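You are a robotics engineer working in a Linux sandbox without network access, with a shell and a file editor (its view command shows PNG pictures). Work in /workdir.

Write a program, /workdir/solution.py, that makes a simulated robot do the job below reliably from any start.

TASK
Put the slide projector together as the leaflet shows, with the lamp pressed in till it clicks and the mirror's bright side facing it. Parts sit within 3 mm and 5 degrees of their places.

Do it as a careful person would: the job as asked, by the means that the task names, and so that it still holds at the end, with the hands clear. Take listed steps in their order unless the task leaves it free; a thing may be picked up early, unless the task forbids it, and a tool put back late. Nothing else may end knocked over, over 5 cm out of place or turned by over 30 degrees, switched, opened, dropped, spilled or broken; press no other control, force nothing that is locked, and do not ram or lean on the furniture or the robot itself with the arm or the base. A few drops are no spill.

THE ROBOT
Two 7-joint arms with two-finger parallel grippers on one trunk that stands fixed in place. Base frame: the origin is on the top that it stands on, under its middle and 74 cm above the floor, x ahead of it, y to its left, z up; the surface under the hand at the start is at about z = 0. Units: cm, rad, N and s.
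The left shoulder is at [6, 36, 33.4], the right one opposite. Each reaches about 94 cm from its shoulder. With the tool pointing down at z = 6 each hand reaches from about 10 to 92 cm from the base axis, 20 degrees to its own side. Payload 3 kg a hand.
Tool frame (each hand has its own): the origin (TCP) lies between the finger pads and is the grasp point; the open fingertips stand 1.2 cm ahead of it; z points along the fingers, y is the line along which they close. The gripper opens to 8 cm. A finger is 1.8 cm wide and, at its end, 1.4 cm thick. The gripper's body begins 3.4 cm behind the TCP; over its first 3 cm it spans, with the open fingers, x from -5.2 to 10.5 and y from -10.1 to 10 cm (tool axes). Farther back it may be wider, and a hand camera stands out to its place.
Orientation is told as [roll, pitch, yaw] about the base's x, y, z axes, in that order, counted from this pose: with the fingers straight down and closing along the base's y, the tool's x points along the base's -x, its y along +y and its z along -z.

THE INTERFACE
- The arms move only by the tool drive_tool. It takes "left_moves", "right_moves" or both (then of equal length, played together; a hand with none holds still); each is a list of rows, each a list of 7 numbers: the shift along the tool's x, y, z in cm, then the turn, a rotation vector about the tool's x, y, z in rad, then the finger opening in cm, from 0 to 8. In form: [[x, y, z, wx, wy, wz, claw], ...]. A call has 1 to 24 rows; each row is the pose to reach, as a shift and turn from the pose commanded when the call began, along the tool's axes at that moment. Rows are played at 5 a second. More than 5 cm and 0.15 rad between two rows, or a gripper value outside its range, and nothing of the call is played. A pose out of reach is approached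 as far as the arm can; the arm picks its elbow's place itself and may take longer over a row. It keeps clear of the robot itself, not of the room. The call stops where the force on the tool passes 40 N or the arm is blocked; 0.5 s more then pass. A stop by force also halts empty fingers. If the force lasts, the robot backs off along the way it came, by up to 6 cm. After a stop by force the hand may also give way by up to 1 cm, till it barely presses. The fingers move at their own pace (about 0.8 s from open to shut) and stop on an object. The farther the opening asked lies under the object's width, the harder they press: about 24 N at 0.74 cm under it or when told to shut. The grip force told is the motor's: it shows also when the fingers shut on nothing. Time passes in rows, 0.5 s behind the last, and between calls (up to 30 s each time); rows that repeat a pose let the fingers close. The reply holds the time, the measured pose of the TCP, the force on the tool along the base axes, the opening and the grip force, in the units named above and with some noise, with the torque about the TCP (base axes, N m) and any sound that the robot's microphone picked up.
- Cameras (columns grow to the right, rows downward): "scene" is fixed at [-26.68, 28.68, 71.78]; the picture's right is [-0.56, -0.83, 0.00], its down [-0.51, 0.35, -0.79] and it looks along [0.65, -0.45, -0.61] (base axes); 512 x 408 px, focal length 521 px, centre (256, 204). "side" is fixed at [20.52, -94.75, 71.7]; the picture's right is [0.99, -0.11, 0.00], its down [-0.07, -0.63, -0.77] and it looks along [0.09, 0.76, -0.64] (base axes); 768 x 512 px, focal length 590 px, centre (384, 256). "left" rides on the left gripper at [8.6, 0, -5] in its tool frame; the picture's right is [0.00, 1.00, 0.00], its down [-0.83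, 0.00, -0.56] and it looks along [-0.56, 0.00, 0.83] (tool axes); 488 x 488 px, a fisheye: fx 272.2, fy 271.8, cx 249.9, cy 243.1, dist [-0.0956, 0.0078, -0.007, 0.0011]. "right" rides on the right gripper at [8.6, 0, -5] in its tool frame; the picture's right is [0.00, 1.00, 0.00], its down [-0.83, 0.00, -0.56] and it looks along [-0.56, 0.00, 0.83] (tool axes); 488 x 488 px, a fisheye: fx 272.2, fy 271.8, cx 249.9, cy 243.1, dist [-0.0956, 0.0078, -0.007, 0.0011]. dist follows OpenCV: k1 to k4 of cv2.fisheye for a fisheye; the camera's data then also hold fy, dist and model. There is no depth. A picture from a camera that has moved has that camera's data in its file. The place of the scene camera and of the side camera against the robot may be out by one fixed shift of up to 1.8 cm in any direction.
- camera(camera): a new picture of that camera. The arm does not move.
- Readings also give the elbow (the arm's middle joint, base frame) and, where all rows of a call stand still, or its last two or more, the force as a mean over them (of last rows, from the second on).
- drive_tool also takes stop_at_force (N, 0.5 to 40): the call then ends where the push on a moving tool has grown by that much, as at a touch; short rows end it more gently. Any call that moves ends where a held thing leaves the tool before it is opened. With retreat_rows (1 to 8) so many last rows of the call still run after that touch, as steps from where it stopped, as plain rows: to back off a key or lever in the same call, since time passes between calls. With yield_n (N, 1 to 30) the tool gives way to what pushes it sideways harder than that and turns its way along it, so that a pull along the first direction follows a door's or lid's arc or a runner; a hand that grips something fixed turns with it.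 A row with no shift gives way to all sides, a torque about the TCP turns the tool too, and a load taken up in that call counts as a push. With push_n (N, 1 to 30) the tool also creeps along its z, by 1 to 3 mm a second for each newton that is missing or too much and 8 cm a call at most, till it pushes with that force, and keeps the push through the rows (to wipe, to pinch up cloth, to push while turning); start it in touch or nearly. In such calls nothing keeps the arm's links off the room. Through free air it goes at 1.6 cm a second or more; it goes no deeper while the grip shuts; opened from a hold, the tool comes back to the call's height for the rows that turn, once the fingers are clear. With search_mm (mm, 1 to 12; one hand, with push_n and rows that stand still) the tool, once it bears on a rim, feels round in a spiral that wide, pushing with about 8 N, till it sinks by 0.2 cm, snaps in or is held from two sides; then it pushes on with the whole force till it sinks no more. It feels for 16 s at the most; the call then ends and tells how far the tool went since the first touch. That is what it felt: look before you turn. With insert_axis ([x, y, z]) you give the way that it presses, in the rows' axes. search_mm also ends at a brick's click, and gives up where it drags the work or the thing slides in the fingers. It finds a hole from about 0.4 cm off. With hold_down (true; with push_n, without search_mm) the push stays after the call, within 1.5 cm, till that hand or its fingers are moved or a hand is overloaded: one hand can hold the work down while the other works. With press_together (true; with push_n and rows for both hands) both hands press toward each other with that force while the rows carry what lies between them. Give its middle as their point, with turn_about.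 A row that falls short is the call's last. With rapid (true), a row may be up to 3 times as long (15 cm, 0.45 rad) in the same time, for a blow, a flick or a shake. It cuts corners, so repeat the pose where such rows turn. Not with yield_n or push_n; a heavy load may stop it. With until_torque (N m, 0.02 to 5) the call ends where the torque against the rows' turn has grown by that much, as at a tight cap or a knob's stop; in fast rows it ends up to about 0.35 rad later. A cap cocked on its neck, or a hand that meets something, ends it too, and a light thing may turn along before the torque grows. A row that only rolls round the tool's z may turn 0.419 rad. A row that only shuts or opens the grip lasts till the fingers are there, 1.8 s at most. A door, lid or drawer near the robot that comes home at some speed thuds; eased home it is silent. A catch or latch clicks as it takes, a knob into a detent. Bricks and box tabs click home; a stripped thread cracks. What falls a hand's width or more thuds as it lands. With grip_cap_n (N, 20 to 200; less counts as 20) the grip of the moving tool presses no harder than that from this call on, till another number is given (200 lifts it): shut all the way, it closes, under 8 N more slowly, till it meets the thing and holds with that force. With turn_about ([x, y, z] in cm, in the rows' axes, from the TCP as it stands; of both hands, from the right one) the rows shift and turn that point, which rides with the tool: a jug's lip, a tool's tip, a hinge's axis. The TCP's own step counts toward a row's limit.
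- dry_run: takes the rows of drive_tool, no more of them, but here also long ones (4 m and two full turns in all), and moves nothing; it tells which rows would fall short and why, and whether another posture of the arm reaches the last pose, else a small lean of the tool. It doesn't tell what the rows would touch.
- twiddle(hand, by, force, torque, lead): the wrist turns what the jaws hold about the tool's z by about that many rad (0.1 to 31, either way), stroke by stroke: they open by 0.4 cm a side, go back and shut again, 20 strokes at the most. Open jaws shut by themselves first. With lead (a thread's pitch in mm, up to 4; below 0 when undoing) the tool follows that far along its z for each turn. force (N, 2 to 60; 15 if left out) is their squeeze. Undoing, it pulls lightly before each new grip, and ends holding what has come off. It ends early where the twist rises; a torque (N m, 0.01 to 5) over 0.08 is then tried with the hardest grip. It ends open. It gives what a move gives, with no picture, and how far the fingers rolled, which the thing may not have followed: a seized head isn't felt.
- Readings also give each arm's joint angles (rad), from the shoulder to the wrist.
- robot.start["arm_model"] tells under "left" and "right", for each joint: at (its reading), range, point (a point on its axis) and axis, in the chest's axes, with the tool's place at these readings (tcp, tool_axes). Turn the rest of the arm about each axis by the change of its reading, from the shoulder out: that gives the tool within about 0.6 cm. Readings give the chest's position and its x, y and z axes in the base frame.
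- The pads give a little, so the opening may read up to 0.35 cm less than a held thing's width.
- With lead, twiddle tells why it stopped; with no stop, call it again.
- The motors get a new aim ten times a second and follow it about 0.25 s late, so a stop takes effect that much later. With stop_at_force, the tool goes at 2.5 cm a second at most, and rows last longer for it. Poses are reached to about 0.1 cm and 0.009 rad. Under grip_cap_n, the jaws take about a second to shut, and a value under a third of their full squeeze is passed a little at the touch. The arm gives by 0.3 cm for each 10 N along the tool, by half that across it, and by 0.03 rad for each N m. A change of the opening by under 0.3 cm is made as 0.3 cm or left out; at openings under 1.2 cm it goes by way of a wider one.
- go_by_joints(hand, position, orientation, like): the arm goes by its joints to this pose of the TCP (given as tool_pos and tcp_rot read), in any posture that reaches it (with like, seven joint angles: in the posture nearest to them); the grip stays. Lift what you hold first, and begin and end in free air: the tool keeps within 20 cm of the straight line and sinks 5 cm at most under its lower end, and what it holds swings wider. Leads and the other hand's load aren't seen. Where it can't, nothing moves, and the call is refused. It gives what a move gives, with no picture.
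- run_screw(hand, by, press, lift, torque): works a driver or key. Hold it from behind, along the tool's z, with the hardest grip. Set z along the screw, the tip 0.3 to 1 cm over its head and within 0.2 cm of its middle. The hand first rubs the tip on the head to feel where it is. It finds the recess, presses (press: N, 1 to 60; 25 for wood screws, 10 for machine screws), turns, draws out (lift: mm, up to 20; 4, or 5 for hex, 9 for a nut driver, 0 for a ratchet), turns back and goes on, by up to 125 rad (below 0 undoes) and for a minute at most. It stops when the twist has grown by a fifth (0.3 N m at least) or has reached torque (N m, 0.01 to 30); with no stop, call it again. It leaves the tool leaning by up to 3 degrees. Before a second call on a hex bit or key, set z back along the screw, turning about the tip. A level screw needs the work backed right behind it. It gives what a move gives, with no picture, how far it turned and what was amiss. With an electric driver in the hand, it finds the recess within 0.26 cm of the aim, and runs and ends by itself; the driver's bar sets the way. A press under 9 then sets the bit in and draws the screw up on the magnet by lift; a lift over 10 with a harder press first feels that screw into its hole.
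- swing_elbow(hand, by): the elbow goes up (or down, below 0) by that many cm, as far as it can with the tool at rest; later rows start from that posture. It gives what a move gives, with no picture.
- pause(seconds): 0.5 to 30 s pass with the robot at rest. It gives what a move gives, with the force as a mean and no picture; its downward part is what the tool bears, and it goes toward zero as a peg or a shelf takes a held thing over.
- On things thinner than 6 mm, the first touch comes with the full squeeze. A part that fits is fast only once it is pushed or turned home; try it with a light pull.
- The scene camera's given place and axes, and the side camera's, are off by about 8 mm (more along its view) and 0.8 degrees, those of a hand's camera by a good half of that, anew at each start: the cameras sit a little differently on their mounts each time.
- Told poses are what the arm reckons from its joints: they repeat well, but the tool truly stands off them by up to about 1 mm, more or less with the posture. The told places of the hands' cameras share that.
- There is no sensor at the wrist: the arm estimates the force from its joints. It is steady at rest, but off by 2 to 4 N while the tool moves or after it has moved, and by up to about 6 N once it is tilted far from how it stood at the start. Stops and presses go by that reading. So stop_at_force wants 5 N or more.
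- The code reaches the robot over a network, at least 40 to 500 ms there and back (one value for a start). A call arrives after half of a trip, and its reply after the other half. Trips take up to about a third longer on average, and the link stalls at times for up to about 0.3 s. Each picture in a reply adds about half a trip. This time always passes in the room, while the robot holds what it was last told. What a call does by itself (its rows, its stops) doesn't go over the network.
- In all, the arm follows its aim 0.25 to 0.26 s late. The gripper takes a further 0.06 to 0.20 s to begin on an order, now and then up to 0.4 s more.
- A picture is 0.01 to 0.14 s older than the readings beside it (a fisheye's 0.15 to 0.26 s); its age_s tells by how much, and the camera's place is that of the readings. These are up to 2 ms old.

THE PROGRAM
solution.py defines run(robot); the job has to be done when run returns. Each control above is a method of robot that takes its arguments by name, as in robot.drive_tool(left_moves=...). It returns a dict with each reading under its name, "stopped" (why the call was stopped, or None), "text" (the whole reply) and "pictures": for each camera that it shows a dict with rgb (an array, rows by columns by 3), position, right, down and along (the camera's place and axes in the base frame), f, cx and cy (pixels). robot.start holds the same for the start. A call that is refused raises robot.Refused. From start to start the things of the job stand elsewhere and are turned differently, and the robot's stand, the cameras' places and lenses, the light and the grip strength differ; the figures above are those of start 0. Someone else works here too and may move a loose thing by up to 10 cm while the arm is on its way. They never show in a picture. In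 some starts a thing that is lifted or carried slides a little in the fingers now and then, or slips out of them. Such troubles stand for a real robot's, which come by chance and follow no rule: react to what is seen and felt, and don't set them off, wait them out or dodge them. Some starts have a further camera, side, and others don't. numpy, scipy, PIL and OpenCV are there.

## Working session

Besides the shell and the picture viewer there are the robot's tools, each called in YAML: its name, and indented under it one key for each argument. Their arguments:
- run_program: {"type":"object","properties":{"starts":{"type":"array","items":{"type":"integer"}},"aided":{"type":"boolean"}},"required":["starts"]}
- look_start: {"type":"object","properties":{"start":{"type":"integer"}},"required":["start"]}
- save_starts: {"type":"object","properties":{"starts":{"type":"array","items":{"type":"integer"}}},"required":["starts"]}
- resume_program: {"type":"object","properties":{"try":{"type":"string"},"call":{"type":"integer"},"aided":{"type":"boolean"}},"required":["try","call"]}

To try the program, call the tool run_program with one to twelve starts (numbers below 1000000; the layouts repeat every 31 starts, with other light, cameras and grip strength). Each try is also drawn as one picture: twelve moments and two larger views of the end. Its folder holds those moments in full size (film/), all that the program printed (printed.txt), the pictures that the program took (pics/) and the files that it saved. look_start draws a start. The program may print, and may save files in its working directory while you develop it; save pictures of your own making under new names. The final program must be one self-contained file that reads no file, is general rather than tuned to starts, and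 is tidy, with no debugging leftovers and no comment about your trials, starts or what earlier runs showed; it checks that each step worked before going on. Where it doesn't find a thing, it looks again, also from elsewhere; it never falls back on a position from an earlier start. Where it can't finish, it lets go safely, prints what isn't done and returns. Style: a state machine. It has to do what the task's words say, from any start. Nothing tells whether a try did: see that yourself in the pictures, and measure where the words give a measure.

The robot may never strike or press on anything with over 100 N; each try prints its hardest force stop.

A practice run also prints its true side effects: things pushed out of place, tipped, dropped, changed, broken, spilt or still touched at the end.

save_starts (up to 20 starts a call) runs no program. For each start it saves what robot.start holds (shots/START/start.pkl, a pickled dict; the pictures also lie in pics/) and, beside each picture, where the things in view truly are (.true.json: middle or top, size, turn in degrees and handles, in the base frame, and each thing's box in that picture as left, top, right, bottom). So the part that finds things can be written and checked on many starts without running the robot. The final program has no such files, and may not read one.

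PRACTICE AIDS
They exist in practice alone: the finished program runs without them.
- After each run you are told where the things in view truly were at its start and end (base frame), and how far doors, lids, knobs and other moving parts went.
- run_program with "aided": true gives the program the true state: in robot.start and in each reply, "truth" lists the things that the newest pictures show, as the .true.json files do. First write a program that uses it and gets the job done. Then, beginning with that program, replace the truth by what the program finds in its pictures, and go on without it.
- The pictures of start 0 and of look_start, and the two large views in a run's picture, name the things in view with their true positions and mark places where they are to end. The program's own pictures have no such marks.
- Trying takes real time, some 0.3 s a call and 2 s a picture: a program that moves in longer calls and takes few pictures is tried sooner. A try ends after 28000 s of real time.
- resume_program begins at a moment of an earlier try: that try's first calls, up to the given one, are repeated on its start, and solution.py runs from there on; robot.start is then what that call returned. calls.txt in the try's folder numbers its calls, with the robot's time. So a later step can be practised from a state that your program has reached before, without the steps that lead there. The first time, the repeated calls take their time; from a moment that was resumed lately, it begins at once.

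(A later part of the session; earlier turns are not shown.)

```bash
cd /workdir && cat src/20_vision.py src/25_things.py
```

```text
# --------------------------------------------------------------------------
# Seeing: coloured shapes are matched to the pictures of the hand cameras
# --------------------------------------------------------------------------

# Per shade: mean and spread of redness, yellowness and brightness (all logarithmic), against the table's wood.
COLOURS = {
    'table': [((0.005, 0.02, -0.15), (0.022, 0.05, 0.4)), ((0.01, 0.06, -1.0), (0.035, 0.07, 0.35))],
    'board': [((-0.05, -0.055, 0.05), (0.016, 0.04, 0.4))],
    'cream': [((-0.075, -0.19, 0.2), (0.02, 0.05, 0.35))],
    'brass': [((-0.25, 0.6, -0.45), (0.1, 0.28, 0.45))],
    'grey': [((-0.05, -0.32, 0.05), (0.035, 0.055, 0.4))],
    'black': [((-0.015, -0.3, -1.05), (0.04, 0.1, 0.4)), ((0.0, -0.08, -1.55), (0.045, 0.13, 0.3))],
    'red': [((0.8, -0.1, -0.6), (0.2, 0.13, 0.45))],
    'green': [((-0.75, 0.08, -0.6), (0.22, 0.11, 0.4))],
    'blue': [((-0.05, -0.85, -0.62), (0.08, 0.14, 0.4))],
}
ANY = len(COLOURS)
WOOD = (0.1, 0.44, 4.65)


def block(colour, x0, x1, y0, y1, z0, z1, bevel=0.0):
    corners = lambda b, z: [(x0 + b, y0 + b, z), (x1 - b, y0 + b, z), (x1 - b, y1 - b, z), (x0 + b, y1 - b, z)]
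    return colour, np.array([corners(0, z0), corners(bevel, z1)], float)


def drum(colour, z0, z1, r0, r1=None, at=np.eye(4)):
    angles = np.arange(20) * math.tau / 20
    ring = lambda r, z: np.column_stack([r * np.cos(angles), r * np.sin(angles), np.full(20, z)])
    return colour, apply(at, [ring(r0 * 1.006, z0), ring((r1 or r0) * 1.006, z1)])


class Hull:
    """Convex pieces, each bounded by planes, for casting rays at."""

    def __init__(self, normals, offsets, firsts):
        self.normals, self.offsets, self.firsts = normals, offsets, firsts

    @classmethod
    def around(cls, solid):
        frames, half = solid
        axes = frames[:, :3, :3].transpose(0, 2, 1)
        normals = np.concatenate([axes, -axes], 1)
        offsets = np.einsum('bij,bj->bi', normals, frames[:, :3, 3]) + np.tile(half, 2)
        return cls(normals.reshape(-1, 3), offsets.ravel(), np.arange(len(half)) * 6)

    def cast(self, eye, rays):
        """The distance to the first hit of each ray (inf for none) and the plane that is hit."""
        slope = rays @ self.normals.T
        reach = (self.offsets - self.normals @ eye) / np.where(np.abs(slope) < 1e-9, 1e-9, slope)
        entering = np.where(slope < -1e-9, reach, -np.inf)
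        enter = np.maximum.reduceat(entering, self.firsts, axis=1)
        leave = np.minimum.reduceat(np.where(slope < -1e-9, np.inf, reach), self.firsts, axis=1)
        depth = np.where((enter < leave) & (enter > 0), enter, np.inf).min(1)
        return depth, (entering == depth[:, None]).argmax(1)


class Shape(Hull):
    """What a thing looks like: coloured pieces, with points on their faces, their edges and in a halo around."""

    def __init__(self, *pieces, step=0.35, halo_below=math.inf):
        normals, offsets, firsts, colours, triangles, edges = [], [], [], [], [], []
        for colour, (lower, upper) in pieces:
            first, n = len(normals), len(lower)
            firsts.append(first)
            faces = [np.array([lower[k], lower[(k + 1) % n], upper[(k + 1) % n], upper[k]]) for k in range(n)]
            for face in faces + [lower[::-1], upper]:
                triangles += [(len(normals), face[0], face[k], face[k + 1]) for k in range(1, len(face) - 1)]
                normals.append(unit(np.cross(face[1] - face[0], face[2] - face[1])))
                offsets.append(normals[-1] @ face[0])
                colours.append(list(COLOURS).index(colour) if colour else ANY)
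            for k, (a, b, c, d) in enumerate(faces if colour else []):
                for p, q, other in ((a, b, n), (d, c, n + 1), (b, c, (k + 1) % n)):
                    count = max(1, round(np.linalg.norm(q - p) / step))
                    edges += [(p + (q - p) * (i + 0.5) / count, unit(q - p), normals[first + k],
                               normals[first + other], [colours[-1]] * 3) for i in range(count)]
        super().__init__(np.array(normals), np.array(offsets), np.array(firsts))
        self.pieces, self.colours = pieces, np.array(colours)
        *self.edges, hues = np.array(edges).transpose(1, 0, 2)
        self.corners = np.concatenate([piece[1].reshape(-1, 3) for piece in pieces])
        self.spots = self.sprinkle(triangles)
        points, _, first, second = self.edges
        outward = unit(first + second)
        outermost = (outward @ self.corners.T).max(1) < (points * outward).sum(1) + 0.3
        pick = np.random.default_rng(0).permutation(np.flatnonzero(outermost & (points[:, 2] < halo_below)))
        self.halo = (points + 1.8 * step * outward)[pick], first[pick], second[pick], hues[pick, 0].astype(int)

    def sprinkle(self, triangles, count=4000):
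        """Points, normals and colours on the outer faces; small patches get more than their share."""
        random = np.random.default_rng(0)
        plane, a, b, c = (np.array(column) for column in zip(*triangles))
        area = np.linalg.norm(np.cross(b - a, c - a), axis=1)
        weight = area / np.sqrt(np.bincount(self.colours[plane], area))[self.colours[plane]]
        pick = random.choice(len(area), count, p=weight / weight.sum())
        points = np.einsum('ni,inj->nj', random.dirichlet([1.6] * 3, count), np.array([a, b, c])[:, pick])
        plane = plane[pick]
        outside = (points + 0.02 * self.normals[plane]) @ self.normals.T - self.offsets
        keep = (np.maximum.reduceat(outside, self.firsts, axis=1).min(1) > 0) & (self.colours[plane] != ANY)
        return points[keep], self.normals[plane[keep]], self.colours[plane[keep]]


class View:
    """A fisheye picture from a hand's camera, with the colour of each pixel judged."""

    def __init__(self, arm, picture):
        self.arm, self.tool = arm, arm.tool
        left, _, right = np.linalg.svd(np.column_stack([picture[k] for k in ('right', 'down', 'along')]))
        self.told = pose(picture['position'], left @ right)
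        self.focal = np.array([picture['f'], picture['fy']])
        self.centre = np.array([picture['cx'], picture['cy']])
        self.angles = np.linspace(0, 1.2, 300)
        self.radii = self.angles * np.polyval([*picture['dist'][::-1], 1], self.angles ** 2)
        self.rgb = picture['rgb'].astype(np.float32)
        self.size = np.array(self.rgb.shape[1::-1])
        self.robot = Hull.around(arm.in_sight())
        self.judge_colours()

    def judge_colours(self):
        light = np.log(cv2.GaussianBlur(self.rgb, (0, 0), 0.7) + 3)
        tint = light @ np.array([[1, 0, 1 / 3], [-1.5, 1, 1 / 3], [0.5, -1, 1 / 3]], np.float32)
        wood = tint[(np.abs(tint - WOOD) < (0.06, 0.15, 1.1)).all(2)]
        if len(wood) > 5000:
            self.arm.wood = np.median(wood, axis=0)
        self.tint = tint - self.arm.wood
        odds = [sum((1 + (((self.tint - mean) / spread) ** 2).sum(2) / 6) ** -4.5 / np.prod(spread)
                    for mean, spread in shades) for shades in COLOURS.values()]
        odds = np.dstack(odds + [np.full(tint.shape[:2], 0.05)])
        self.chance = (odds / odds.sum(2, keepdims=True)).astype(np.float32)

    @property
    def pose(self):
        return self.told @ self.arm.mount

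    def pixels(self, points):
        """Pixel places of points given in the camera's frame."""
        across = np.hypot(points[..., 0], points[..., 1]) + 1e-9
        radius = np.interp(np.arctan2(across, points[..., 2]), self.angles, self.radii)
        return points[..., :2] * (radius / across)[..., None] * self.focal + self.centre

    def rays(self, pixels):
        """Directions of pixels in the camera's frame."""
        xy = (pixels - self.centre) / self.focal
        angle = np.interp(np.linalg.norm(xy, axis=-1), self.radii, self.angles)[..., None]
        return np.concatenate([unit(xy) * np.sin(angle), np.cos(angle)], -1)

    def shows(self, pixels):
        return (np.linalg.norm(pixels - self.centre, axis=-1) < 0.475 * self.size.min())

    def open_depth(self, pixels, others):
        """How far the pixels can see before the robot or another thing is in the way."""
        C = self.pose
        rays = self.rays(pixels) @ C[:3, :3].T
        depth = self.robot.cast(C[:3, 3], rays)[0]
        for thing in others:
            shape, into = thing.kind.shape, inv(thing.pose)
            eye, turned = apply(into, C[:3, 3]), rays @ into[:3, :3].T
            near = np.linalg.norm(np.cross(turned, eye), axis=1) < np.linalg.norm(shape.corners, axis=1).max()
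            depth[near] = np.minimum(depth[near], shape.cast(eye, turned[near])[0])
        return np.where(self.shows(pixels), depth, 0)

    def shows_well(self, thing, others, within=27):
        """Whether a thing is near, and mostly in sight."""
        local = apply(inv(self.pose) @ thing.pose, thing.kind.shape.spots[0][:60])
        distance = np.linalg.norm(local, axis=1)
        return distance.mean() < within and np.mean(self.open_depth(self.pixels(local), others) > distance) > 0.7

    def depth_map(self, others, cell=6):
        grid = np.stack(np.meshgrid(*(np.arange(cell / 2, size + cell, cell) for size in self.size)), -1)
        depth = self.open_depth(grid.reshape(-1, 2), others).reshape(grid.shape[:2])
        return np.repeat(np.repeat(depth, cell, 0), cell, 1)

    def likeness(self, shape, poses, count, depth):
        """For each pose: the shape's colour and all that is in sight, on its faces and just around it."""
        into = inv(self.pose) @ poses
        turned = into[:, :3, :3].transpose(0, 2, 1)
        sums = []
        for points, *normals, colours in ([part[:count] for part in group] for group in (shape.spots, shape.halo)):
            points = points @ turned + into[:, None, :3, 3]
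            distance = np.linalg.norm(points, axis=-1)
            facing = [-np.einsum('nki,nki->nk', normal @ turned, points) / distance for normal in normals]
            weight = np.maximum(facing[0], 0) if len(facing) == 1 else facing[0] * facing[1] < 0.05
            x, y = np.moveaxis(np.clip(self.pixels(points) + 0.5, 0, self.size - 1).astype(int), -1, 0)
            weight = weight * (distance < depth[y, x] + 0.7)
            sums += [(weight * self.chance[y, x, colours]).sum(1), weight.sum(1)]
        return np.array(sums)

    def outline(self, shape, T, others):
        """The shape's edges in sight: points, their pixels, directions across, colours on both sides."""
        into = inv(self.pose) @ T
        eye = inv(into)[:3, 3]
        points, along, first, second = shape.edges
        front = [((eye - points) * normal).sum(1) > 0 for normal in (first, second)]
        keep = (front[0] != front[1]) | front[0] & ((first * second).sum(1) < 0.9)
        points, along = points[keep], along[keep]
        distance = np.linalg.norm(points - eye, axis=1)
        pixels = self.pixels(apply(into, points))
        along = self.pixels(apply(into, points + 0.01 * along)) - pixels
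        across = unit(along)[:, ::-1] * (1, -1)
        keep = shape.cast(eye, unit(points - eye))[0] > distance - 0.12
        keep &= np.linalg.norm(along, axis=1) * distance > 0.004 * self.focal[0]
        points, pixels, across, distance = points[keep], pixels[keep], across[keep], distance[keep]
        sides, keep = [], True
        for side in (-1, 1):
            depth, plane = shape.cast(eye, self.rays(pixels + 1.2 * side * across) @ into[:3, :3])
            sides.append((np.minimum(depth, 1e3), np.where(depth < 1e3, shape.colours[plane], -1), plane))
            keep &= self.open_depth(pixels + 2 * side * across, others) > distance - 0.5
        (depth_a, colour_a, plane_a), (depth_b, colour_b, plane_b) = sides
        crease = (shape.normals[plane_a] * shape.normals[plane_b]).sum(1) < 0.3
        keep &= (colour_a != colour_b) | (np.abs(depth_a - depth_b) > 1) | crease & (depth_a < 1e3)
        keep &= (colour_a != ANY) & (colour_b != ANY)
        return points[keep], pixels[keep], across[keep], np.column_stack([colour_a, colour_b])[keep]

    def find_edges(self, pixels, across, colours, reach):
        """How far from each expected edge the likeliest real one lies, and how clear it is (0 to 1)."""
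        steps = np.arange(-math.ceil(reach) - 3, math.ceil(reach) + 3.1, 0.5)
        line = pixels[:, None] + steps[:, None] * across[:, None]
        beside = across[:, None, ::-1] * (1, -1)
        profile = sum(cv2.remap(self.rgb, (line + k * beside).astype(np.float32), None, cv2.INTER_LINEAR)
                      for k in (-1.5, 0, 1.5)) / 3
        profile = profile @ np.array([[0.5, 2, 0], [0.5, -2, 2], [0.5, 0, -2]]) / (profile.mean((1, 2)) + 25)[:, None, None]
        change = np.linalg.norm(profile[:, 7:-3] - profile[:, 3:-7], axis=2)
        x, y = np.moveaxis(np.clip(line + 0.5, 0, self.size - 1).astype(int), -1, 0)
        fits = np.zeros_like(change)
        for side, colour in zip((1, -1), colours.T):
            chance = ndimage.uniform_filter1d(self.chance[y, x, colour[:, None]], 3)
            fits = np.maximum(fits, side * (chance[:, :-10] - chance[:, 10:]) * (colour >= 0)[:, None])
        fits = np.where((colours[:, 0] == colours[:, 1])[:, None], 0.5, 0.25 + 0.75 * fits)
        clear = (fits * change / (change + 0.12))[:, 1:-1]
        before, peak, after, steps = change[:, :-2], change[:, 1:-1], change[:, 2:], steps[6:-6]
        clear *= (peak >= before) & (peak > after)
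        best = np.arange(len(clear)), np.argmax(clear * np.exp(-0.7 * (steps / reach) ** 2), axis=1)
        lean = (after - before)[best] / ((2 * peak - before - after)[best] + 1e-9)
        return steps[best[1]] + 0.25 * np.clip(lean, -1, 1), clear[best]


def refine(shape, T, views, others, spread, about=None, reaches=(6, 4, 2.5, 1.5), calibrate=False):
    """Fit a pose to the edges in the views; return it and how well it fits (0 to 1).

    spread is how far it may be off in the frame `about`; with calibrate the camera's mount is fitted too.
    """
    about = pose(T[:3, 3]) if about is None else about
    arm, mount = views[0].arm, views[0].arm.mount
    spread = np.r_[spread, [0.4, 0.4, 1.0, 0.008, 0.008, 0.008] if calibrate else []]
    x, quality = np.zeros(len(spread)), 0.0
    place = lambda x: about @ twist(x[:6]) @ inv(about) @ T
    for reach in reaches:
        marks = []
        for view in views:
            points, pixels, across, colours = view.outline(shape, place(x), others)
            if len(points) > 5:
                offset, clear = view.find_edges(pixels, across, colours, reach)
                marks.append((view, points, pixels + offset[:, None] * across, across, clear))
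        if not marks:
            return T, 0.0

        def misses(x):
            result = []
            for view, points, found, across, _ in marks:
                camera = view.told @ mount @ twist(x[6:]) if calibrate else view.pose
                result.append(((view.pixels(apply(inv(camera) @ place(x), points)) - found) * across).sum(1))
            return np.concatenate(result)
< truncated lines 261-281 >
...views, others
        self.depths = [view.depth_map(others) for view in views]
        self.random = np.random.default_rng(0)

    def rate(self, poses, count=120):
        rates = []
        for part in np.array_split(poses, 1 + len(poses) * count // 200000):
            right, faces, spilt, around = sum(view.likeness(self.shape, part, count, depth)
                                              for view, depth in zip(self.views, self.depths))
            rates.append(right / (faces + 0.03 * count) * (1 - 0.9 * (spilt + 0.01 * count) / (around + 0.02 * count)))
        return np.concatenate(rates)

    def near_colour(self, points, colour, radius):
        """Which points have that colour near them in each view that shows them."""
        shown, near = 0, 0
        for view, depth in zip(self.views, self.depths):
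            away = ndimage.distance_transform_edt(view.chance[..., list(COLOURS).index(colour)] < 0.6)
            local = apply(inv(view.pose), points)
            distance = np.linalg.norm(local, axis=1)
            x, y = np.clip(view.pixels(local), 0, view.size - 1).astype(int).T
            seen = distance < depth[y, x]
            shown, near = shown + seen, near + seen * (away[y, x] * distance < radius * view.focal[0])
        return near > 0.5 * shown

    def polish(self, T, spread, about=None, rounds=7):
        """Climb from a pose to a better one by ever smaller random steps; nothing sinks into the table."""
        about = pose(T[:3, 3]) if about is None else about
        x = np.zeros(6)
        for k in range(rounds):
            tries = x + self.random.normal(size=(90, 6)) * spread * 0.75 ** k
            poses = about @ twist(tries) @ inv(about) @ T
            sunk = -(poses[:, 2, :3] @ self.shape.corners.T).min(1) - poses[:, 2, 3]
            rates = self.rate(poses) - 0.003 * ((tries / spread) ** 2).sum(1) - 0.3 * np.maximum(sunk - 0.1, 0)
            x = tries[np.argsort(-rates)[:9]].mean(0)
        return about @ twist(x) @ inv(about) @ T

    def settle(self, T, spread, about=None, reaches=(5, 3, 2, 1.5)):
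        """Fit to the edges; return the pose and its merit from colours and edges together."""
        T, quality = refine(self.shape, T, self.views, self.others, spread, about, reaches)
        return T, math.sqrt(quality * self.rate(T[None], 400)[0])

    def best_near(self, starts, spread, about=None):
        """The best fit, and its merit, from some poses, each taken as it is and polished."""
        starts = [*starts, *(self.polish(T, spread, about) for T in starts)]
        return max((self.settle(T, spread, about) for T in starts), key=lambda fit: fit[1])

    def vacant(self, poses):
        """Which poses are not taken by another thing."""
        points = self.shape.spots[0][:12] @ poses[:, :3, :3].transpose(0, 2, 1) + poses[:, None, :3, 3]
        taken = joined([boxes((0, 1, 0, 1, -99, -98))] + [thing.solid for thing in self.others])
        return (point_gaps(points, taken) < 0.4).mean(1) < 0.6

    def search(self, kind, rests, area):
        """The best pose, and its merit, of a kind that rests somewhere in the area (x0, x1, y0, y1)."""
        step = 0.25 * kind.girth
        grid = np.stack(np.meshgrid(np.arange(*area[:2], step), np.arange(*area[2:], step), [0.0]), -1).reshape(-1, 3)
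        poses = [np.zeros((0, 4, 4))]
        for rest in rests:
            places = grid[self.near_colour(grid + rest[:3, 3], kind.colour, kind.span)]
            turned = np.array([turn(EZ, yaw) @ rest for yaw in np.arange(24) * math.tau / 24])
            poses.append(np.tile(turned, (len(places), 1, 1)))
            poses[-1][:, :3, 3] += np.repeat(places, 24, axis=0)
        poses = np.concatenate(poses)
        poses = poses[np.argsort(-self.rate(poses, 30))[:3000]]
        poses = poses[self.vacant(poses)][:1500]
        poses = poses[np.argsort(-self.rate(poses))]
        found = []
        for _ in range(12):
            if not len(poses) or len(found) == 6:
                break
            T = self.polish(poses[0], np.array([step, step, *kind.play[:3], 0.2]))
            if self.vacant(T[None])[0]:
                found.append((self.rate(T[None], 400)[0], T))
            alike = np.linalg.norm(poses[:, :3, 3] - poses[0, :3, 3], axis=1) < 2.5 * step
            poses = poses[~(alike & (poses[:, :3, kind.axis] @ poses[0, :3, kind.axis] > 0.8))]
        fits = [self.settle(T, [step, step, *kind.play, 0.2]) for rate, T in found
                if rate >= 0.8 * max(rate for rate, _ in found)]
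        return max((fit for fit in fits if self.vacant(fit[0][None])[0]), key=lambda fit: fit[1], default=(None, 0.0))


# --------------------------------------------------------------------------
# The kit: what its parts look like, how they rest and where they can be held
# --------------------------------------------------------------------------

ALONG_X = turn(EY, math.pi / 2)
HALF_TURN = turn(EZ, math.pi)
SPINS = [turn(EZ, k * math.tau / 24) for k in range(24)]

# A rough grasp is only good for shifting a part out of a tight corner.
Grasp = collections.namedtuple('Grasp', 'pose width cost rough', defaults=[False])


@dataclasses.dataclass(eq=False)
class Kind:
    name: str
    shape: Shape
    solid: tuple                # boxes to keep clear of
    colour: str                 # the colour that gives it away ...
    span: float                 # ... within this distance of its origin
    girth: float                # the size of its finest feature
    rests: tuple = (np.eye(4),)  # how it may stand on the table, the usual way first
    level: float = 0.0          # the likely height of what it stands on
    play: tuple = (0.05, 0.003, 0.003)  # how far height and tilt may differ from that
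    axis: int = 0               # its axis that points the way it is turned
    twins: tuple = (np.eye(4),)  # turns that leave it the same
    grasps: tuple = ()
    bulk: tuple = ()            # of a round part: its width, its length and how far the fingers may pass its axis

    @property
    def round(self):
        return self.axis == 2


@dataclasses.dataclass(eq=False)
class Thing:
    kind: Kind
    pose: np.ndarray
    fitted: bool = False

    @property
    def solid(self):
        return moved(self.pose, self.kind.solid)


def holds(point, approach, closing, *more):
    """The two grasps, half a turn apart, that come in along approach and close along closing."""
    return [Grasp(frame(point, approach, s * np.cross(closing, approach)), *more) for s in (1, -1)]


def leaning(angle):
    return np.array([math.sin(angle), 0, -math.cos(angle)])


def across(height, angle, depth):
    """The point and approach of a grasp whose fingertips reach so deep beyond a round body's axis."""
    back = max(0, 1.2 * math.sin(angle) + 0.9 * abs(math.cos(angle)) - depth)
    return (-back, 0, height), leaning(angle)


def rough_holds(width, length, depth, count, random):
    """Random grasps of a round body that lies on its side: skewed across it, or from end to end."""
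    draw = lambda *spans: (random.triangular(-1, 0, 1, (count, len(spans))) * spans).T
    height, lean, skew, roll, short = draw(0.48 * length, 1.2, 0.95, 0.6, 0.8)
    back = np.maximum(0, 1.2 * np.cos(lean) + 0.9 * np.abs(np.sin(lean)) - depth + np.abs(short))
    sideways = (EY, motions(z=height, rz=roll, rx=skew, x=-back, ry=lean), (width + 1.8 * np.abs(np.sin(skew))) / np.cos(skew),
                0.1 * height ** 2 + 4 * skew ** 2 + 2 * np.abs(short))
    aside, lean, skew, roll, short = draw(0.7, 1.2, 0.2, 0.25, 0.8)
    endways = (EZ, motions(rz=lean, rx=skew, ry=roll, x=depth - 1.2 - np.abs(short), y=aside), np.full(count, length),
               0.8 + 2 * np.abs(aside) + 5 * np.abs(skew) + 2 * np.abs(short))
    return [Grasp(T @ grasp.pose, round(4 * span) / 4, cost, True) for closing, *family in (sideways, endways)
            for grasp in holds((0, 0, 0), EX, closing, 0, 0) for T, span, cost in zip(*family) if span < 7]


def plate(name, colour, thickness, twins=(np.eye(4), HALF_TURN)):
    t = thickness / 2
    shape = Shape(block(colour, -t, t, -2.8, 2.8, -3, 2.8), block(colour, -t, t, -1.2, 1.2, 2.7, 4),
                  drum(None, -t - 0.03, t + 0.03, 2.25, at=ALONG_X))
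    grasps = []
    for angle in (0, 0.3, -0.3, 0.6, -0.6):
        for height, cost in ((1.25, 0), (2, 1.2), (2.8, 2.2)):
            grasps += holds((0, 0, height), leaning(angle), EY, 5.6, cost + 2 * abs(angle))
    for angle, (height, cost) in itertools.product((0, 0.15, -0.15, 0.3, -0.3, 0.6, -0.6), ((4, 3), (4.3, 3.8))):
        grasps += holds((0, 0, height), leaning(angle)[[1, 0, 2]], EX, thickness, cost + 2 * abs(angle))
    for height, angle, side in itertools.product((0, 1.5, 2.5), (0.8, 1.0, 1.3, 1.57, 1.9), (np.eye(4), HALF_TURN)):
        grasps += [grasp._replace(pose=side @ grasp.pose)
                   for grasp in holds(*across(height, angle, t - 0.18), EY, 5.6, 4 + 0.2 * height)]
    rests = shift(z=3), shift(z=t) @ ALONG_X, shift(z=t) @ ALONG_X @ HALF_TURN
    return Kind(name, shape, boxes((-t, t, -2.8, 2.8, -3, 2.8), (-t, t, -1.2, 1.2, 2.8, 4)), colour, 3.5, 3.2,
                rests[:4 - len(twins)], 0.8, (0.3, 0.04, 0.04), twins=twins, grasps=grasps)


def lamp():
    shape = Shape(drum('brass', -3.32, -1.52, 0.95), drum('grey', -1.52, -0.9, 0.95, 1.29),
                  drum('grey', -0.9, 2.3, 1.29), drum('black', 2.3, 2.95, 1.25, 1.11),
                  drum('black', 2.95, 3.33, 1.11, 0.45), step=0.25)
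    grasps = [grasp for height, angle in itertools.product((1.2, 0.4, 1.8), np.radians((0, 25, 40, 45, 55, 63, 68)))
              for grasp in holds(*across(height, angle, 1.05), EY, 2.5, 0.3 * abs(height - 1.2))]
    return Kind('lamp', shape, boxes((-1.3, 1.3, -1.3, 1.3, -1.3, 3.35), (-0.9, 0.9, -0.9, 0.9, -3.35, -1.3)),
                'brass', 3.5, 2.6, (shift(z=1.3) @ ALONG_X, shift(z=3.33)), 0.4, (0.5, 0.12, 0.12), 2, SPINS, grasps,
                (2.5, 6.7, 1.05))


def barrel():
    shape = Shape(drum('black', -3.3, 1.65, 1.8), drum('grey', -1.5, -0.76, 2.05), drum('grey', 1.65, 3.38, 2.15),
                  drum('black', 3.38, 3.41, 1.78), step=0.25)
    grasps = [grasp for depth, angle in itertools.product((1.7, 1.2, 0.7), np.radians(range(45, 136, 15)))
              for grasp in holds(*across(2.6, angle, depth), EY, 4.3, 2 * max(0, 1.2 - depth))]
    rests = shift(z=2.15) @ ALONG_X, shift(z=3.38), shift(z=3.38) @ ALONG_X @ ALONG_X
    return Kind('lens barrel', shape, boxes((-2.1, 2.1, -2.1, 2.1, -3.4, 3.4)), 'black', 2.0, 3.6,
                rests, 0.4, (0.5, 0.12, 0.12), 2, SPINS, grasps, (4.2, 6.8, 1.2))


def hood():
    shape = Shape(block('cream', -8.54, 8.54, -3.48, 3.48, -3.9, 3.75), drum('black', 3.75, 5.95, 1.7, at=shift(-3.7)),
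                  drum(None, 8.5, 8.57, 1.9, at=shift(z=-0.9) @ ALONG_X))
    grasps = [grasp for x, angle in itertools.product((0, 2), (0, 0.3, -0.3, 0.55, -0.55))
              for grasp in holds((x, 0, 2.95), leaning(angle), EY, 7.0, 0.3 * x + 2 * abs(angle))]
    grasps += [Grasp(shift(-3.7) @ spin @ frame((0, 0, 5.3), leaning(angle), EX), 3.4, 2.5 + 2 * abs(angle), True)
               for spin, angle in itertools.product(SPINS[::2], (0, 0.35, -0.35))]
    return Kind('hood', shape, boxes((-8.55, 8.55, -3.5, 3.5, -3.9, 3.8), (-5.4, -2, -1.7, 1.7, 3.8, 6.2)), 'black',
                5.0, 5.0, (shift(z=3.9),), 0.5, (0.6, 0.12, 0.12), grasps=grasps)


def bed():
    fittings = [(x0, x1, s * 2.3, s * 3.2, 2.3, 5) for x0, x1 in ((-13.1, 3.3), (5.1, 7.3)) for s in (-1, 1)]
    fittings += [(9.25, 13, -2.35, 2.35, 2.3, 3.6), (9.25, 13, -2.35, -1.8, 2.3, 5.7), (9.25, 13, 1.8, 2.35, 2.3, 5.7)]
    shape = Shape(block('grey', -15.5, 15.5, -5.5, 5.5, 0, 2.1), block('grey', -15.5, 15.5, -5.5, 5.5, 2.1, 2.4, 0.3),
                  drum('grey', 2.3, 3.3, 1.6, at=shift(-8.6)),
                  *(block('grey', -13.04, 3.24, y - 0.15, y + 0.15, 2.3, 4.7) for y in (-3.02, 3.02)),
                  *(block(None, *span[:2], *sorted(span[2:4]), *span[4:]) for span in fittings[2:]),
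                  step=0.5, halo_below=2.5)
    solid = boxes((-15.5, 15.5, -5.5, 5.5, 0, 2.4), (-10.2, -7, -1.6, 1.6, 2.4, 3.4), *fittings)
    return Kind('bed', shape, solid, 'grey', 2.0, 8.0)


def board(name, half_width, holder, racks=()):
    cheeks = [(x + side - 0.25, x + side + 0.25, y - 2.25, y + 2.25, 0.7, 2.2) for x, y in racks for side in (-0.85, 0.85)]
    shape = Shape(block('board', -half_width, half_width, -15, 15, 0, 0.8),
                  block('grey', -4.5, 4.5, -14.85, -13.65, 0.7, 0.83), *(block(None, *span) for span in cheeks), step=0.7)
    solid = boxes((-half_width, half_width, -15, 15, 0, 0.8), holder,
                  *((x - 1.4, x + 1.4, y - 2.25, y + 2.25, 0, 2.2) for x, y in racks))
    return Kind(name, shape, solid, 'board', 6.0, 8.0, axis=1)


def leaflet():
    colour, corners = block('grey', 0, 0.1, -21, 21, 0, 29.7)
    solid = moved(turn(EY, 0.47), boxes((0, 14, -21.3, 21.3, -0.3, 30)))
    return Kind('leaflet', Shape((colour, apply(turn(EY, 0.47), corners)), step=1.0), solid, 'grey', 4.0, 12.0)


LEAFLET, BED, LAMP, HOOD, BARREL = leaflet(), bed(), lamp(), hood(), barrel()
MIRROR = plate('mirror', 'blue', 0.8, twins=(np.eye(4),))
CONDENSER = plate('condenser', 'black', 1.2)
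FILTER = plate('heat filter', 'green', 0.6)
CARRIER = plate('slide carrier', 'red', 0.9)
HOOD_BOARD = board('hood board', 10, (-2.6, 1.5, -9.6, -4.6, 0, 3.4))
GLASS_BOARD = board('glass board', 8, (-5.5, -2.5, -10.5, -7.5, 0, 1.8),
                    racks=((4, -9), (4, 0), (4, 9), (-4, 0), (-4, 9)))

LEVELS = (0, 0.8, 2.4)

# The leaflet's steps: each part and its place in the bed's frame, whose x is the light's way.
STEPS = [(LAMP, shift(-8.6, 0, 5.78)),
         (MIRROR, shift(-12.2, 0, 5.4)),
         (CONDENSER, shift(-4.8, 0, 5.4)),
         (CONDENSER, shift(2.2, 0, 5.4)),
         (FILTER, shift(-1.3, 0, 5.4)),
         (HOOD, shift(-4.9, 0, 6.3)),
         (CARRIER, shift(6.2, 0, 5.4)),
         (BARREL, shift(11.85, 0, 5.4) @ ALONG_X)]


def squared(kind, T):
    """The same pose of a round part, with its x axis pointing down as far as it can."""
    return frame(T[:3, 3], T[:3, 2], -EZ if abs(T[2, 2]) < 0.9 else EX) if kind.round else T


def levelled(kind, T):
    """The nearest pose in which a thing rests squarely on the table, on a board or on the bed."""
    T = squared(kind, T)
    rest = max(kind.rests, key=lambda rest: rest[2, :3] @ T[2, :3])
    upright = Rotation.align_vectors([EZ], [T[:3, :3] @ rest[2, :3]])[0].as_matrix()
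    height = min(np.add(LEVELS, rest[2, 3]), key=lambda z: abs(z - T[2, 3]))
    return pose((*T[:2, 3], height), upright @ T[:3, :3])


def misfit(kind, A, B):
    """Distance and angle between two poses of a part, its symmetry aside."""
    if kind.round:
        return gap(A, B)[0], math.acos(np.clip(A[:3, 2] @ B[:3, 2], -1, 1))
    return min((gap(A @ twin, B) for twin in kind.twins), key=lambda pair: pair[1])
```

```bash
cd /workdir && cat src/28_scene.py src/30_arm.py
```

```text
# --------------------------------------------------------------------------
# What stands where
# --------------------------------------------------------------------------

WORK_AREA = (4, 72, -76, 36)
LEAST_MERIT = 0.33


def around(point, radius):
    return point[0] - radius, point[0] + radius, point[1] - radius, point[1] + radius


class Scene:
    """The things found so far."""

    def __init__(self):
        self.things = []

    def others(self, *left_out):
        return [thing for thing in self.things if thing not in left_out]

    def obstacles(self, *left_out):
        return joined(thing.solid for thing in self.others(*left_out))

    def loose(self, kind=None):
        """The parts that are not fitted yet, all of them or those of one kind."""
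        return [thing for thing in self.things if thing.kind.grasps and not thing.fitted and kind in (None, thing.kind)]

    def find(self, kind, views, area=WORK_AREA, anyhow=False):
        """Search the views for one more thing of a kind, standing as usual or anyhow; return it, or None."""
        rests = [shift(z=kind.level) @ kind.rests[0]]
        if anyhow:
            rests = [shift(z=level) @ rest for rest in kind.rests for level in LEVELS]
        T, merit = Matcher(kind.shape, views, self.things).search(kind, rests, area)
        if merit < LEAST_MERIT:
            return None
        self.things.append(Thing(kind, squared(kind, T)))
        return self.things[-1]

    def follow(self, part, view):
        """Fit a loose part to a view, at rest or else leaning; tell whether it is still about where it was."""
        kind, others = part.kind, self.others(part)
        matcher = Matcher(kind.shape, [view], others)
        T, merit = matcher.best_near([part.pose], np.array([0.3, 0.3, 0.3, 0.06, 0.06, 0.08]))
        at_rest = matcher.best_near([levelled(kind, T)], np.array([0.3, 0.3, 0.02, 0.004, 0.004, 0.08]))
        if at_rest[1] > 0.93 * merit:
            T, merit = at_rest
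        if merit < LEAST_MERIT:
            return False
        part.pose = squared(kind, T)
        if kind is MIRROR and bright_side(part.pose, view, others) < -0.2:
            part.pose = part.pose @ HALF_TURN
        return True

    def follow_held(self, view, rough):
        """Fit the grip of the part in the view's own hand, as it was or else slid; tell whether it is seen there."""
        arm, part = view.arm, view.arm.held
        matcher = Matcher(part.kind.shape, [view], self.others(part))
        spread = np.array([0.6, 0.1, 0.6, 0.1, 0.25, 0.3] if rough else [0.6, 0.04, 0.6, 0.015, 0.15, 0.015])
        T, merit = matcher.best_near([part.pose, shift(z=-1.2) @ part.pose], spread, arm.tool)
        if merit < 1.3 * LEAST_MERIT:
            swung = [shift(z=-drop) @ arm.tool @ turn(EY, angle) @ arm.grip
                     for drop in (0, 2) for angle in (-1, -0.5, 0.5, 1)]
            T, merit = matcher.best_near([T, *swung], spread, arm.tool)
        firm = matcher.settle(part.pose, [0.1, 0.04, 0.1, 0.008, 0.015, 0.008], arm.tool)
        if firm[1] > 0.9 * merit - 0.02:
            T, merit = firm
        if merit < 0.5 * LEAST_MERIT:
            return False
        if part.kind.round:
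            T = frame(T[:3, 3], T[:3, 2], part.pose[:3, 0])
        if part.kind is MIRROR and bright_side(T, view, self.others(part)) < -0.2:
            T = T @ HALF_TURN
        part.pose, arm.grip = T, inv(arm.tool) @ T
        return True

    def update(self, view, wanted=None):
        """Follow the wanted part and those that a view shows well; one that has gone is searched for nearby."""
        gone = [part for part in self.loose() if (part is wanted or view.shows_well(part, self.others(part)))
                and not self.follow(part, view)]
        self.things = self.others(*gone)
        for part in gone:
            found = self.find(part.kind, [view], around(part.pose[:, 3], 13), anyhow=True)
            if found and not self.follow(found, view):
                self.things.remove(found)

    def clear_spots(self, obstacles, bed, count=5):
        """Places on the bare table, near the bed, with room around them."""
        grid = np.stack(np.meshgrid(np.arange(16, bed[0, 3] + 26, 2), np.arange(-48, 49, 2) + bed[1, 3], [0]), -1)
        grid = grid.reshape(-1, 3)
        room = point_gaps(grid + EZ / 2, joined([obstacles, STAND, FENCE]))
        merit = np.minimum(room, 11) - 0.08 * np.linalg.norm(grid - bed[:3, 3], axis=1)
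        spots = []
        while len(spots) < count:
            spots.append(grid[np.argmax(merit)])
            merit[np.linalg.norm(grid - spots[-1], axis=1) < 13] = -np.inf
        return spots


def bright_side(T, view, others):
    """From 1 where the view shows the mirror's bright side to be its +x side, to -1 for its -x side."""
    eye = apply(inv(T), view.pose[:3, 3])
    side = np.sign(eye[0])
    window = apply(T, [(0.45 * side, y, z) for y in np.linspace(-1.2, 1.2, 7) for z in np.linspace(-0.8, 1.4, 7)])
    local = apply(inv(view.pose), window)
    pixels = view.pixels(local)
    seen = view.open_depth(pixels, others) > np.linalg.norm(local, axis=1)
    if seen.mean() < 0.4 or abs(unit(eye)[0]) < 0.25:
        return 0.0
    x, y = (pixels[seen] + 0.5).astype(int).T
    return side * (1 - 2 * view.chance[y, x, list(COLOURS).index('blue')].mean())


# --------------------------------------------------------------------------
# Moving an arm
# --------------------------------------------------------------------------

class Trouble(Exception):
    """A step went wrong; the job looks again and goes on."""


def robot_stand():
    """The mast between the arms, and their feet."""
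    solids = [boxes((-5, 5, -5, 5, 0, 7), (-14, 6.8, -3.2, 3.2, 7, 9.5)),
              moved(shift(-0.2, 0, 9) @ turn(EY, -0.22), boxes((-2.2, 2.2, -2, 2, 0, 100)))]
    for y in (-36, 36):
        solids.append(moved(shift(y=y), boxes((-10, 6, -9.6, 9.6, 0, 4), (-8, 12, -6, 6, 0, 12))))
    return joined(solids)


STAND = robot_stand()
# The robot keeps its hands this far from the upright axes of its arms.
POSTS, POST_RADIUS = np.array([(6, y, z) for y in (-36, 36) for z in range(2, 24, 4)], float), 10.2
OPEN_HAND = hand_solid(8)
TABLE = boxes((-50, 120, -130, 80, -10, 0))
# The room around the table is not surveyed, so the arms stay within these bounds.
FENCE = joined([boxes((-90, 130, 47.5, 70, 0, 150), (-90, -34, -130, 70, 0, 150),
                      (-90, 130, -130, -100, 0, 150), (88, 130, -130, 70, 0, 150))])
# Between tasks the hands keep above anything that may stand on the table.
ANY_PART = boxes((-20, 80, -100, 50, -10, 11))
SAFE_HEIGHT = 13.0
PARKED = {'left': np.array([0.1, -0.45, 0.25, 2.1, 0.0, 1.45, 0.0]),
          'right': np.array([0.35, -0.7, -0.8, 2.1, -0.45, 1.55, -0.4])}


class Arm:
    """One arm: its readings, its camera, and moves that keep clear of what is known."""

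    def __init__(self, robot, side):
        self.robot, self.side = robot, side
        self.chain = Chain(side, robot.start)
        self.other = None
        self.opening = 8.0
        self.held, self.grip = None, None
        self.mount, self.wood = np.eye(4), WOOD
        self.random = np.random.default_rng(0)
        self.read(robot.start)
        self.aim = self.tool

    def read(self, reply):
        get = lambda name: np.array(reply[f'{self.side}_{name}'], float)
        self.tool = pose(get('tool_pos'), Rotation.from_euler('xyz', get('tcp_rot')).as_matrix()) @ TOOL_DOWN
        self.joints, self.force = get('joint angles'), get('wrist_force')
        self.width = float(get('grip_width'))
        self.stopped, self.heard = reply.get('stopped') or '', reply.get('heard') or ''
        if self.held:
            self.held.pose = self.tool @ self.grip

    def check_held(self):
        if self.width < 0.2 or 'left the tool' in self.stopped:
            raise Trouble('it has slipped out of the fingers')

    # Planning

    def solid(self, opening=None):
        """The hand and its load, in the tool frame."""
        load = [moved(self.grip, self.held.kind.solid)] if self.held else []
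        return joined([hand_solid(self.width if opening is None else opening)] + load)

    def in_sight(self):
        """The parts of the robot that may stand in the way of this hand's camera."""
        hand = joined([moved(self.tool, hand_solid(self.width)), moved(self.other.tool, self.other.solid()), STAND])
        balls = np.concatenate([self.chain.balls(self.joints)[:6], self.other.chain.balls(self.other.joints)])
        radii = np.r_[ARM_BALLS[:6, 4], ARM_BALLS[:, 4]]
        return joined([hand, (np.array([pose(ball) for ball in balls]), 0.9 * np.outer(radii, [1, 1, 1]))])

    def room(self, q, obstacles, solid=None, other=None):
        """Clearance of each posture, the other arm parked or as given; with a solid, the hand's too."""
        q = np.atleast_2d(q)
        other = PARKED[self.other.side] if other is None else other
        balls, others, radii = self.chain.balls(q), self.other.chain.balls(other), ARM_BALLS[:, 4]
        around = joined([obstacles, STAND, TABLE, FENCE, moved(self.other.chain.tool(other), OPEN_HAND)])
        gaps = (point_gaps(balls[:, 7:], around) - radii[7:]).min(1)
        apart = np.linalg.norm(balls[:, 7:, None] - others, axis=-1) - radii[7:, None] - radii
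        gaps = np.minimum(gaps, apart.min((1, 2)) - 1)
        apart = np.linalg.norm(balls[:, 17:, None] - balls[:, None, :9], axis=-1) - radii[17:, None] - radii[:9]
        gaps = np.minimum(gaps, apart.min((1, 2)))
        tools = self.chain.tool(q)
        near = np.concatenate([balls[:, :10], np.broadcast_to(others, balls.shape)], 1)
        near = (near - tools[:, None, :3, 3]) @ tools[:, :3, :3]
        gaps = np.minimum(gaps, (point_gaps(near, solid or OPEN_HAND) - np.r_[radii[:10], radii]).min(1) - 2.3)
        return np.minimum(gaps, box_gaps(tools, solid, around)) if solid else gaps

    def strain(self, q, near=None):
        """How awkward postures are: near a limit, twisted, stretched, or far from another."""
        slack = np.minimum(q - self.chain.low, self.chain.high - q)
        cost = (np.maximum(0.4 - slack, 0) ** 2).sum(-1) * 12 + 0.35 * q[..., 2] ** 2 + 0.1 * q[..., 4] ** 2
        cost += 0.3 * np.maximum(np.abs(q[..., 0]) - 1.3, 0) ** 2 + 4 * np.maximum(1.1 - q[..., 3], 0) ** 2
        return cost if near is None else cost + 0.08 * ((q - near) ** 2).sum(-1)

    def trespass(self, T):
        """The cost of reaching over to the other arm's side."""
        return 0.06 * max(0, -np.sign(self.chain.shoulder[1]) * T[1, 3] - 10)

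    def ease(self, T, near=None):
        """The least cost of a tool pose, whatever is in the way."""
        return self.strain(self.chain.postures(T, 80), near).min(initial=math.inf) + self.trespass(T)

    def posture_for(self, T, obstacles, near=None, solid=None):
        """(cost, posture) of the easiest clear posture at a tool pose, or None."""
        q = self.chain.postures(T)
        q = q[(self.chain.slack(q) > 0.06) & (q[:, 3] > 0.75)]
        if not len(q):
            return None
        cost = self.strain(q, near) + self.trespass(T)
        order = np.argsort(cost)
        order = order[np.unique((np.linspace(0, 1, 20) ** 2 * (len(order) - 1)).astype(int))]
        gaps = self.room(q[order], obstacles, solid)
        cost = np.where(gaps > 1.0, cost[order] + 0.4 * np.maximum(3.5 - gaps, 0), np.inf)
        best = np.argmin(cost)
        return (cost[best], q[order[best]]) if np.isfinite(cost[best]) else None

    def viewpoint(self, target, distance, obstacles, dislike=lambda camera: 0):
        """(cost, posture) that shows a point to the hand's camera from above, or None."""
        options = []
        for yaw, lean, roll, (scale, high) in itertools.product(
                np.arange(14) * math.tau / 14, (-0.15, 0.15, 0.45, 0.75), (0, -0.35, 0.35), ((1, 0.2), (1.35, 0.3))):
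            ray = scale * distance * np.array([0, -math.sin(high), math.cos(high)])
            T = pose(target) @ turn(EZ, yaw) @ turn(EY, lean) @ turn(EX, roll) @ TOOL_DOWN
            T = T @ pose(-apply(HAND_CAMERA, ray))
            camera = T @ HAND_CAMERA
            slant = 1 - unit(camera[:3, 3] - target)[2]
            options.append((dislike(camera) + 3 * (scale - 1) + 0.3 * abs(roll) + 3 * slant + (1 + camera[2, 2]), T))

        def weigh(T):
            sight = np.linspace(target, (T @ HAND_CAMERA)[:3, 3], 12)[3:]
            clear = point_gaps(sight, STAND).min() > 1
            return clear and self.posture_for(T, obstacles, self.joints, self.solid())

        return cheapest(options, weigh, lambda T: self.ease(T, self.joints), 10)

    def route(self, goal, obstacles):
        """Way points in joint space to a posture: straight, in a low arch, or else round about."""
        ends, solid, other = np.array([self.joints, goal]), self.solid(), self.other.joints
        sink = min(0, box_gaps(self.chain.tool(ends), solid, ANY_PART).min() - 2)
        obstacles = joined([obstacles, moved(shift(z=sink), ANY_PART)])
        margin = min(2.0, self.room(ends, obstacles, solid, other).min() - 0.25)

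        def reach(a, b):
            """How far the arm gets from one posture toward another."""
            steps = np.linspace(a, b, 2 + int(np.abs(b - a).max() / 0.035))
            for first in range(0, len(steps), 16):
                blocked = np.flatnonzero(self.room(steps[first:first + 16], obstacles, solid, other) <= margin)
                if len(blocked):
                    return steps[max(0, first + blocked[0] - 3)]
            return b

        def free(a, b):
            return reach(a, b) is b

        if free(self.joints, goal):
            return [goal]
        parked = np.append(PARKED[self.side][:6], ends[:, 6].mean())
        arches = ([self.chain.follow(q, [shift(z=rise) @ self.chain.tool(q)]) for q in points]
                  for rise, points in itertools.product((3, 6, 10, 16), ([ends.mean(0)], ends)))
        arches = ([path[-1] for path in arch] for arch in arches if all(path is not None for path in arch))
        bends = ([q + s * (parked - q)] for s in (0.3, 0.6, 1) for q in np.linspace(*ends, 5)[1:4])
        for points in itertools.chain(arches, bends):
            path = [self.joints, *points, goal]
            if self.chain.slack(np.array(points)).min() > 0.05 and all(map(free, path, path[1:])):
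                return path[1:]
        path, short, at = self.detour(goal, reach), [], 0
        while at < len(path) - 1:
            at = next(n for n in range(len(path) - 1, at, -1) if n == at + 1 or free(path[at], path[n]))
            short.append(path[at])
        return short

    def detour(self, goal, reach):
        """Way points found by two random trees that grow toward each other."""
        trees = [[[self.joints]], [[goal]]]
        for k in range(1000):
            aim = self.joints + self.random.uniform() * (goal - self.joints)
            aim = aim + (0.15 + k / 1500) * self.random.uniform(-1, 1, 7) * [1, 1.5, 1, 1.5, 1.5, 1.5, 2]
            aim[:6] += self.random.uniform(0, 0.7) * (PARKED[self.side] - aim)[:6]
            aim = np.clip(aim, self.chain.low + 0.1, self.chain.high - 0.1)
            for tree in trees[::1 if k % 2 else -1]:
                branch = min(tree, key=lambda branch: np.linalg.norm(branch[-1] - aim))
                aim = reach(branch[-1], aim)
                tree.append([*branch, aim])
            if trees[0][-1][-1] is trees[1][-1][-1]:
                return trees[0][-1] + trees[1][-1][-2::-1]
        raise Trouble(f'the {self.side} arm finds no clear way')

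    # Acting

    def travel(self, goal, obstacles):
        """Go by the joints to a posture."""
        for point in self.route(goal, obstacles):
            begin = self.joints
            count = math.ceil((np.abs(point - begin) / [0.9, 0.9, 0.9, 0.9, 1.2, 1.2, 2.4]).max())
            for k in range(1, count + 1):
                self.go_by_joints(begin + (point - begin) * k / count)

    def go_by_joints(self, q, halvings=2):
        """One stretch of a route; a refused one is halved, and in the end driven straight."""
        T = self.chain.tool(q)
        angles = Rotation.from_matrix((T @ TOOL_DOWN)[:3, :3]).as_euler('xyz')
        try:
            self.read(self.robot.go_by_joints(hand=self.side, position=T[:3, 3].tolist(),
                                              orientation=angles.tolist(), like=q.tolist()))
            self.aim = T
        except self.robot.Refused:
            if halvings:
                for part in ((self.joints + q) / 2, q):
                    self.go_by_joints(part, halvings - 1)
            else:
                self.drive(T)
        if self.stopped or gap(T, self.tool)[0] > 1:
            self.aim = self.tool
            raise Trouble(f'the {self.side} arm was stopped on its way: {self.stopped}')

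    def can_drive(self, poses):
        """Whether the robot itself finds the straight way through the poses within reach."""
        rows = [untwist(inv(self.aim) @ T).tolist() + [self.opening] for T in poses]
        return 'would fall short' not in self.robot.dry_run(**{f'{self.side}_moves': rows})['text']

    def drive(self, goal, opening=None, step=3.0, rest=0, **options):
        """Move the tool straight to a pose; tell whether it got there."""
        if opening is not None:
            self.opening = float(opening)
        while True:
            x = untwist(inv(self.aim) @ goal)
            count = max(1, math.ceil(max(np.linalg.norm(x[:3]) / step, np.linalg.norm(x[3:]) / 0.12)))
            rows = [(x * min(k, count) / count).tolist() + [self.opening] for k in range(1, count + rest + 1)][:24]
            self.read(self.robot.drive_tool(**{f'{self.side}_moves': rows}, **options))
            self.aim = self.aim @ twist(np.array(rows[-1][:6]))
            if self.stopped or gap(self.aim, self.tool)[0] > 1:
                self.aim = self.tool
                return False
            if count <= 24:
                return True

    def set_jaws(self, opening):
        self.drive(self.aim, opening, rest=2)

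    def feel_down(self):
        """Press the load down, feeling round for its seat."""
        self.drive(self.aim, rest=1, push_n=14, search_mm=4, insert_axis=(-self.aim[2, :3]).tolist())
        self.aim = self.tool

    def clearance(self):
        """The height of the lowest point of the hand and its load."""
        return box_gaps(self.tool[None], self.solid(), TABLE, far=100)[0]

    def rise(self):
        """Go straight up to the safe height."""
        if self.clearance() < SAFE_HEIGHT - 1:
            self.drive(shift(z=SAFE_HEIGHT - self.clearance()) @ self.aim, step=1)

    def lay_down(self):
        """Go straight down till the load or the hand touches, let go and rise again."""
        held, self.held = self.held, None
        self.drive(shift(z=-self.clearance()) @ self.aim, step=0.5, stop_at_force=6)
        held.pose = self.tool @ self.grip
        self.set_jaws(min(8, self.width + 2))
        self.rise()

    def look(self):
        """A picture from the hand's camera, taken at rest."""
        self.drive(self.aim)
        picture = self.robot.camera(camera=self.side)['pictures'][self.side]
        return View(self, picture)
```

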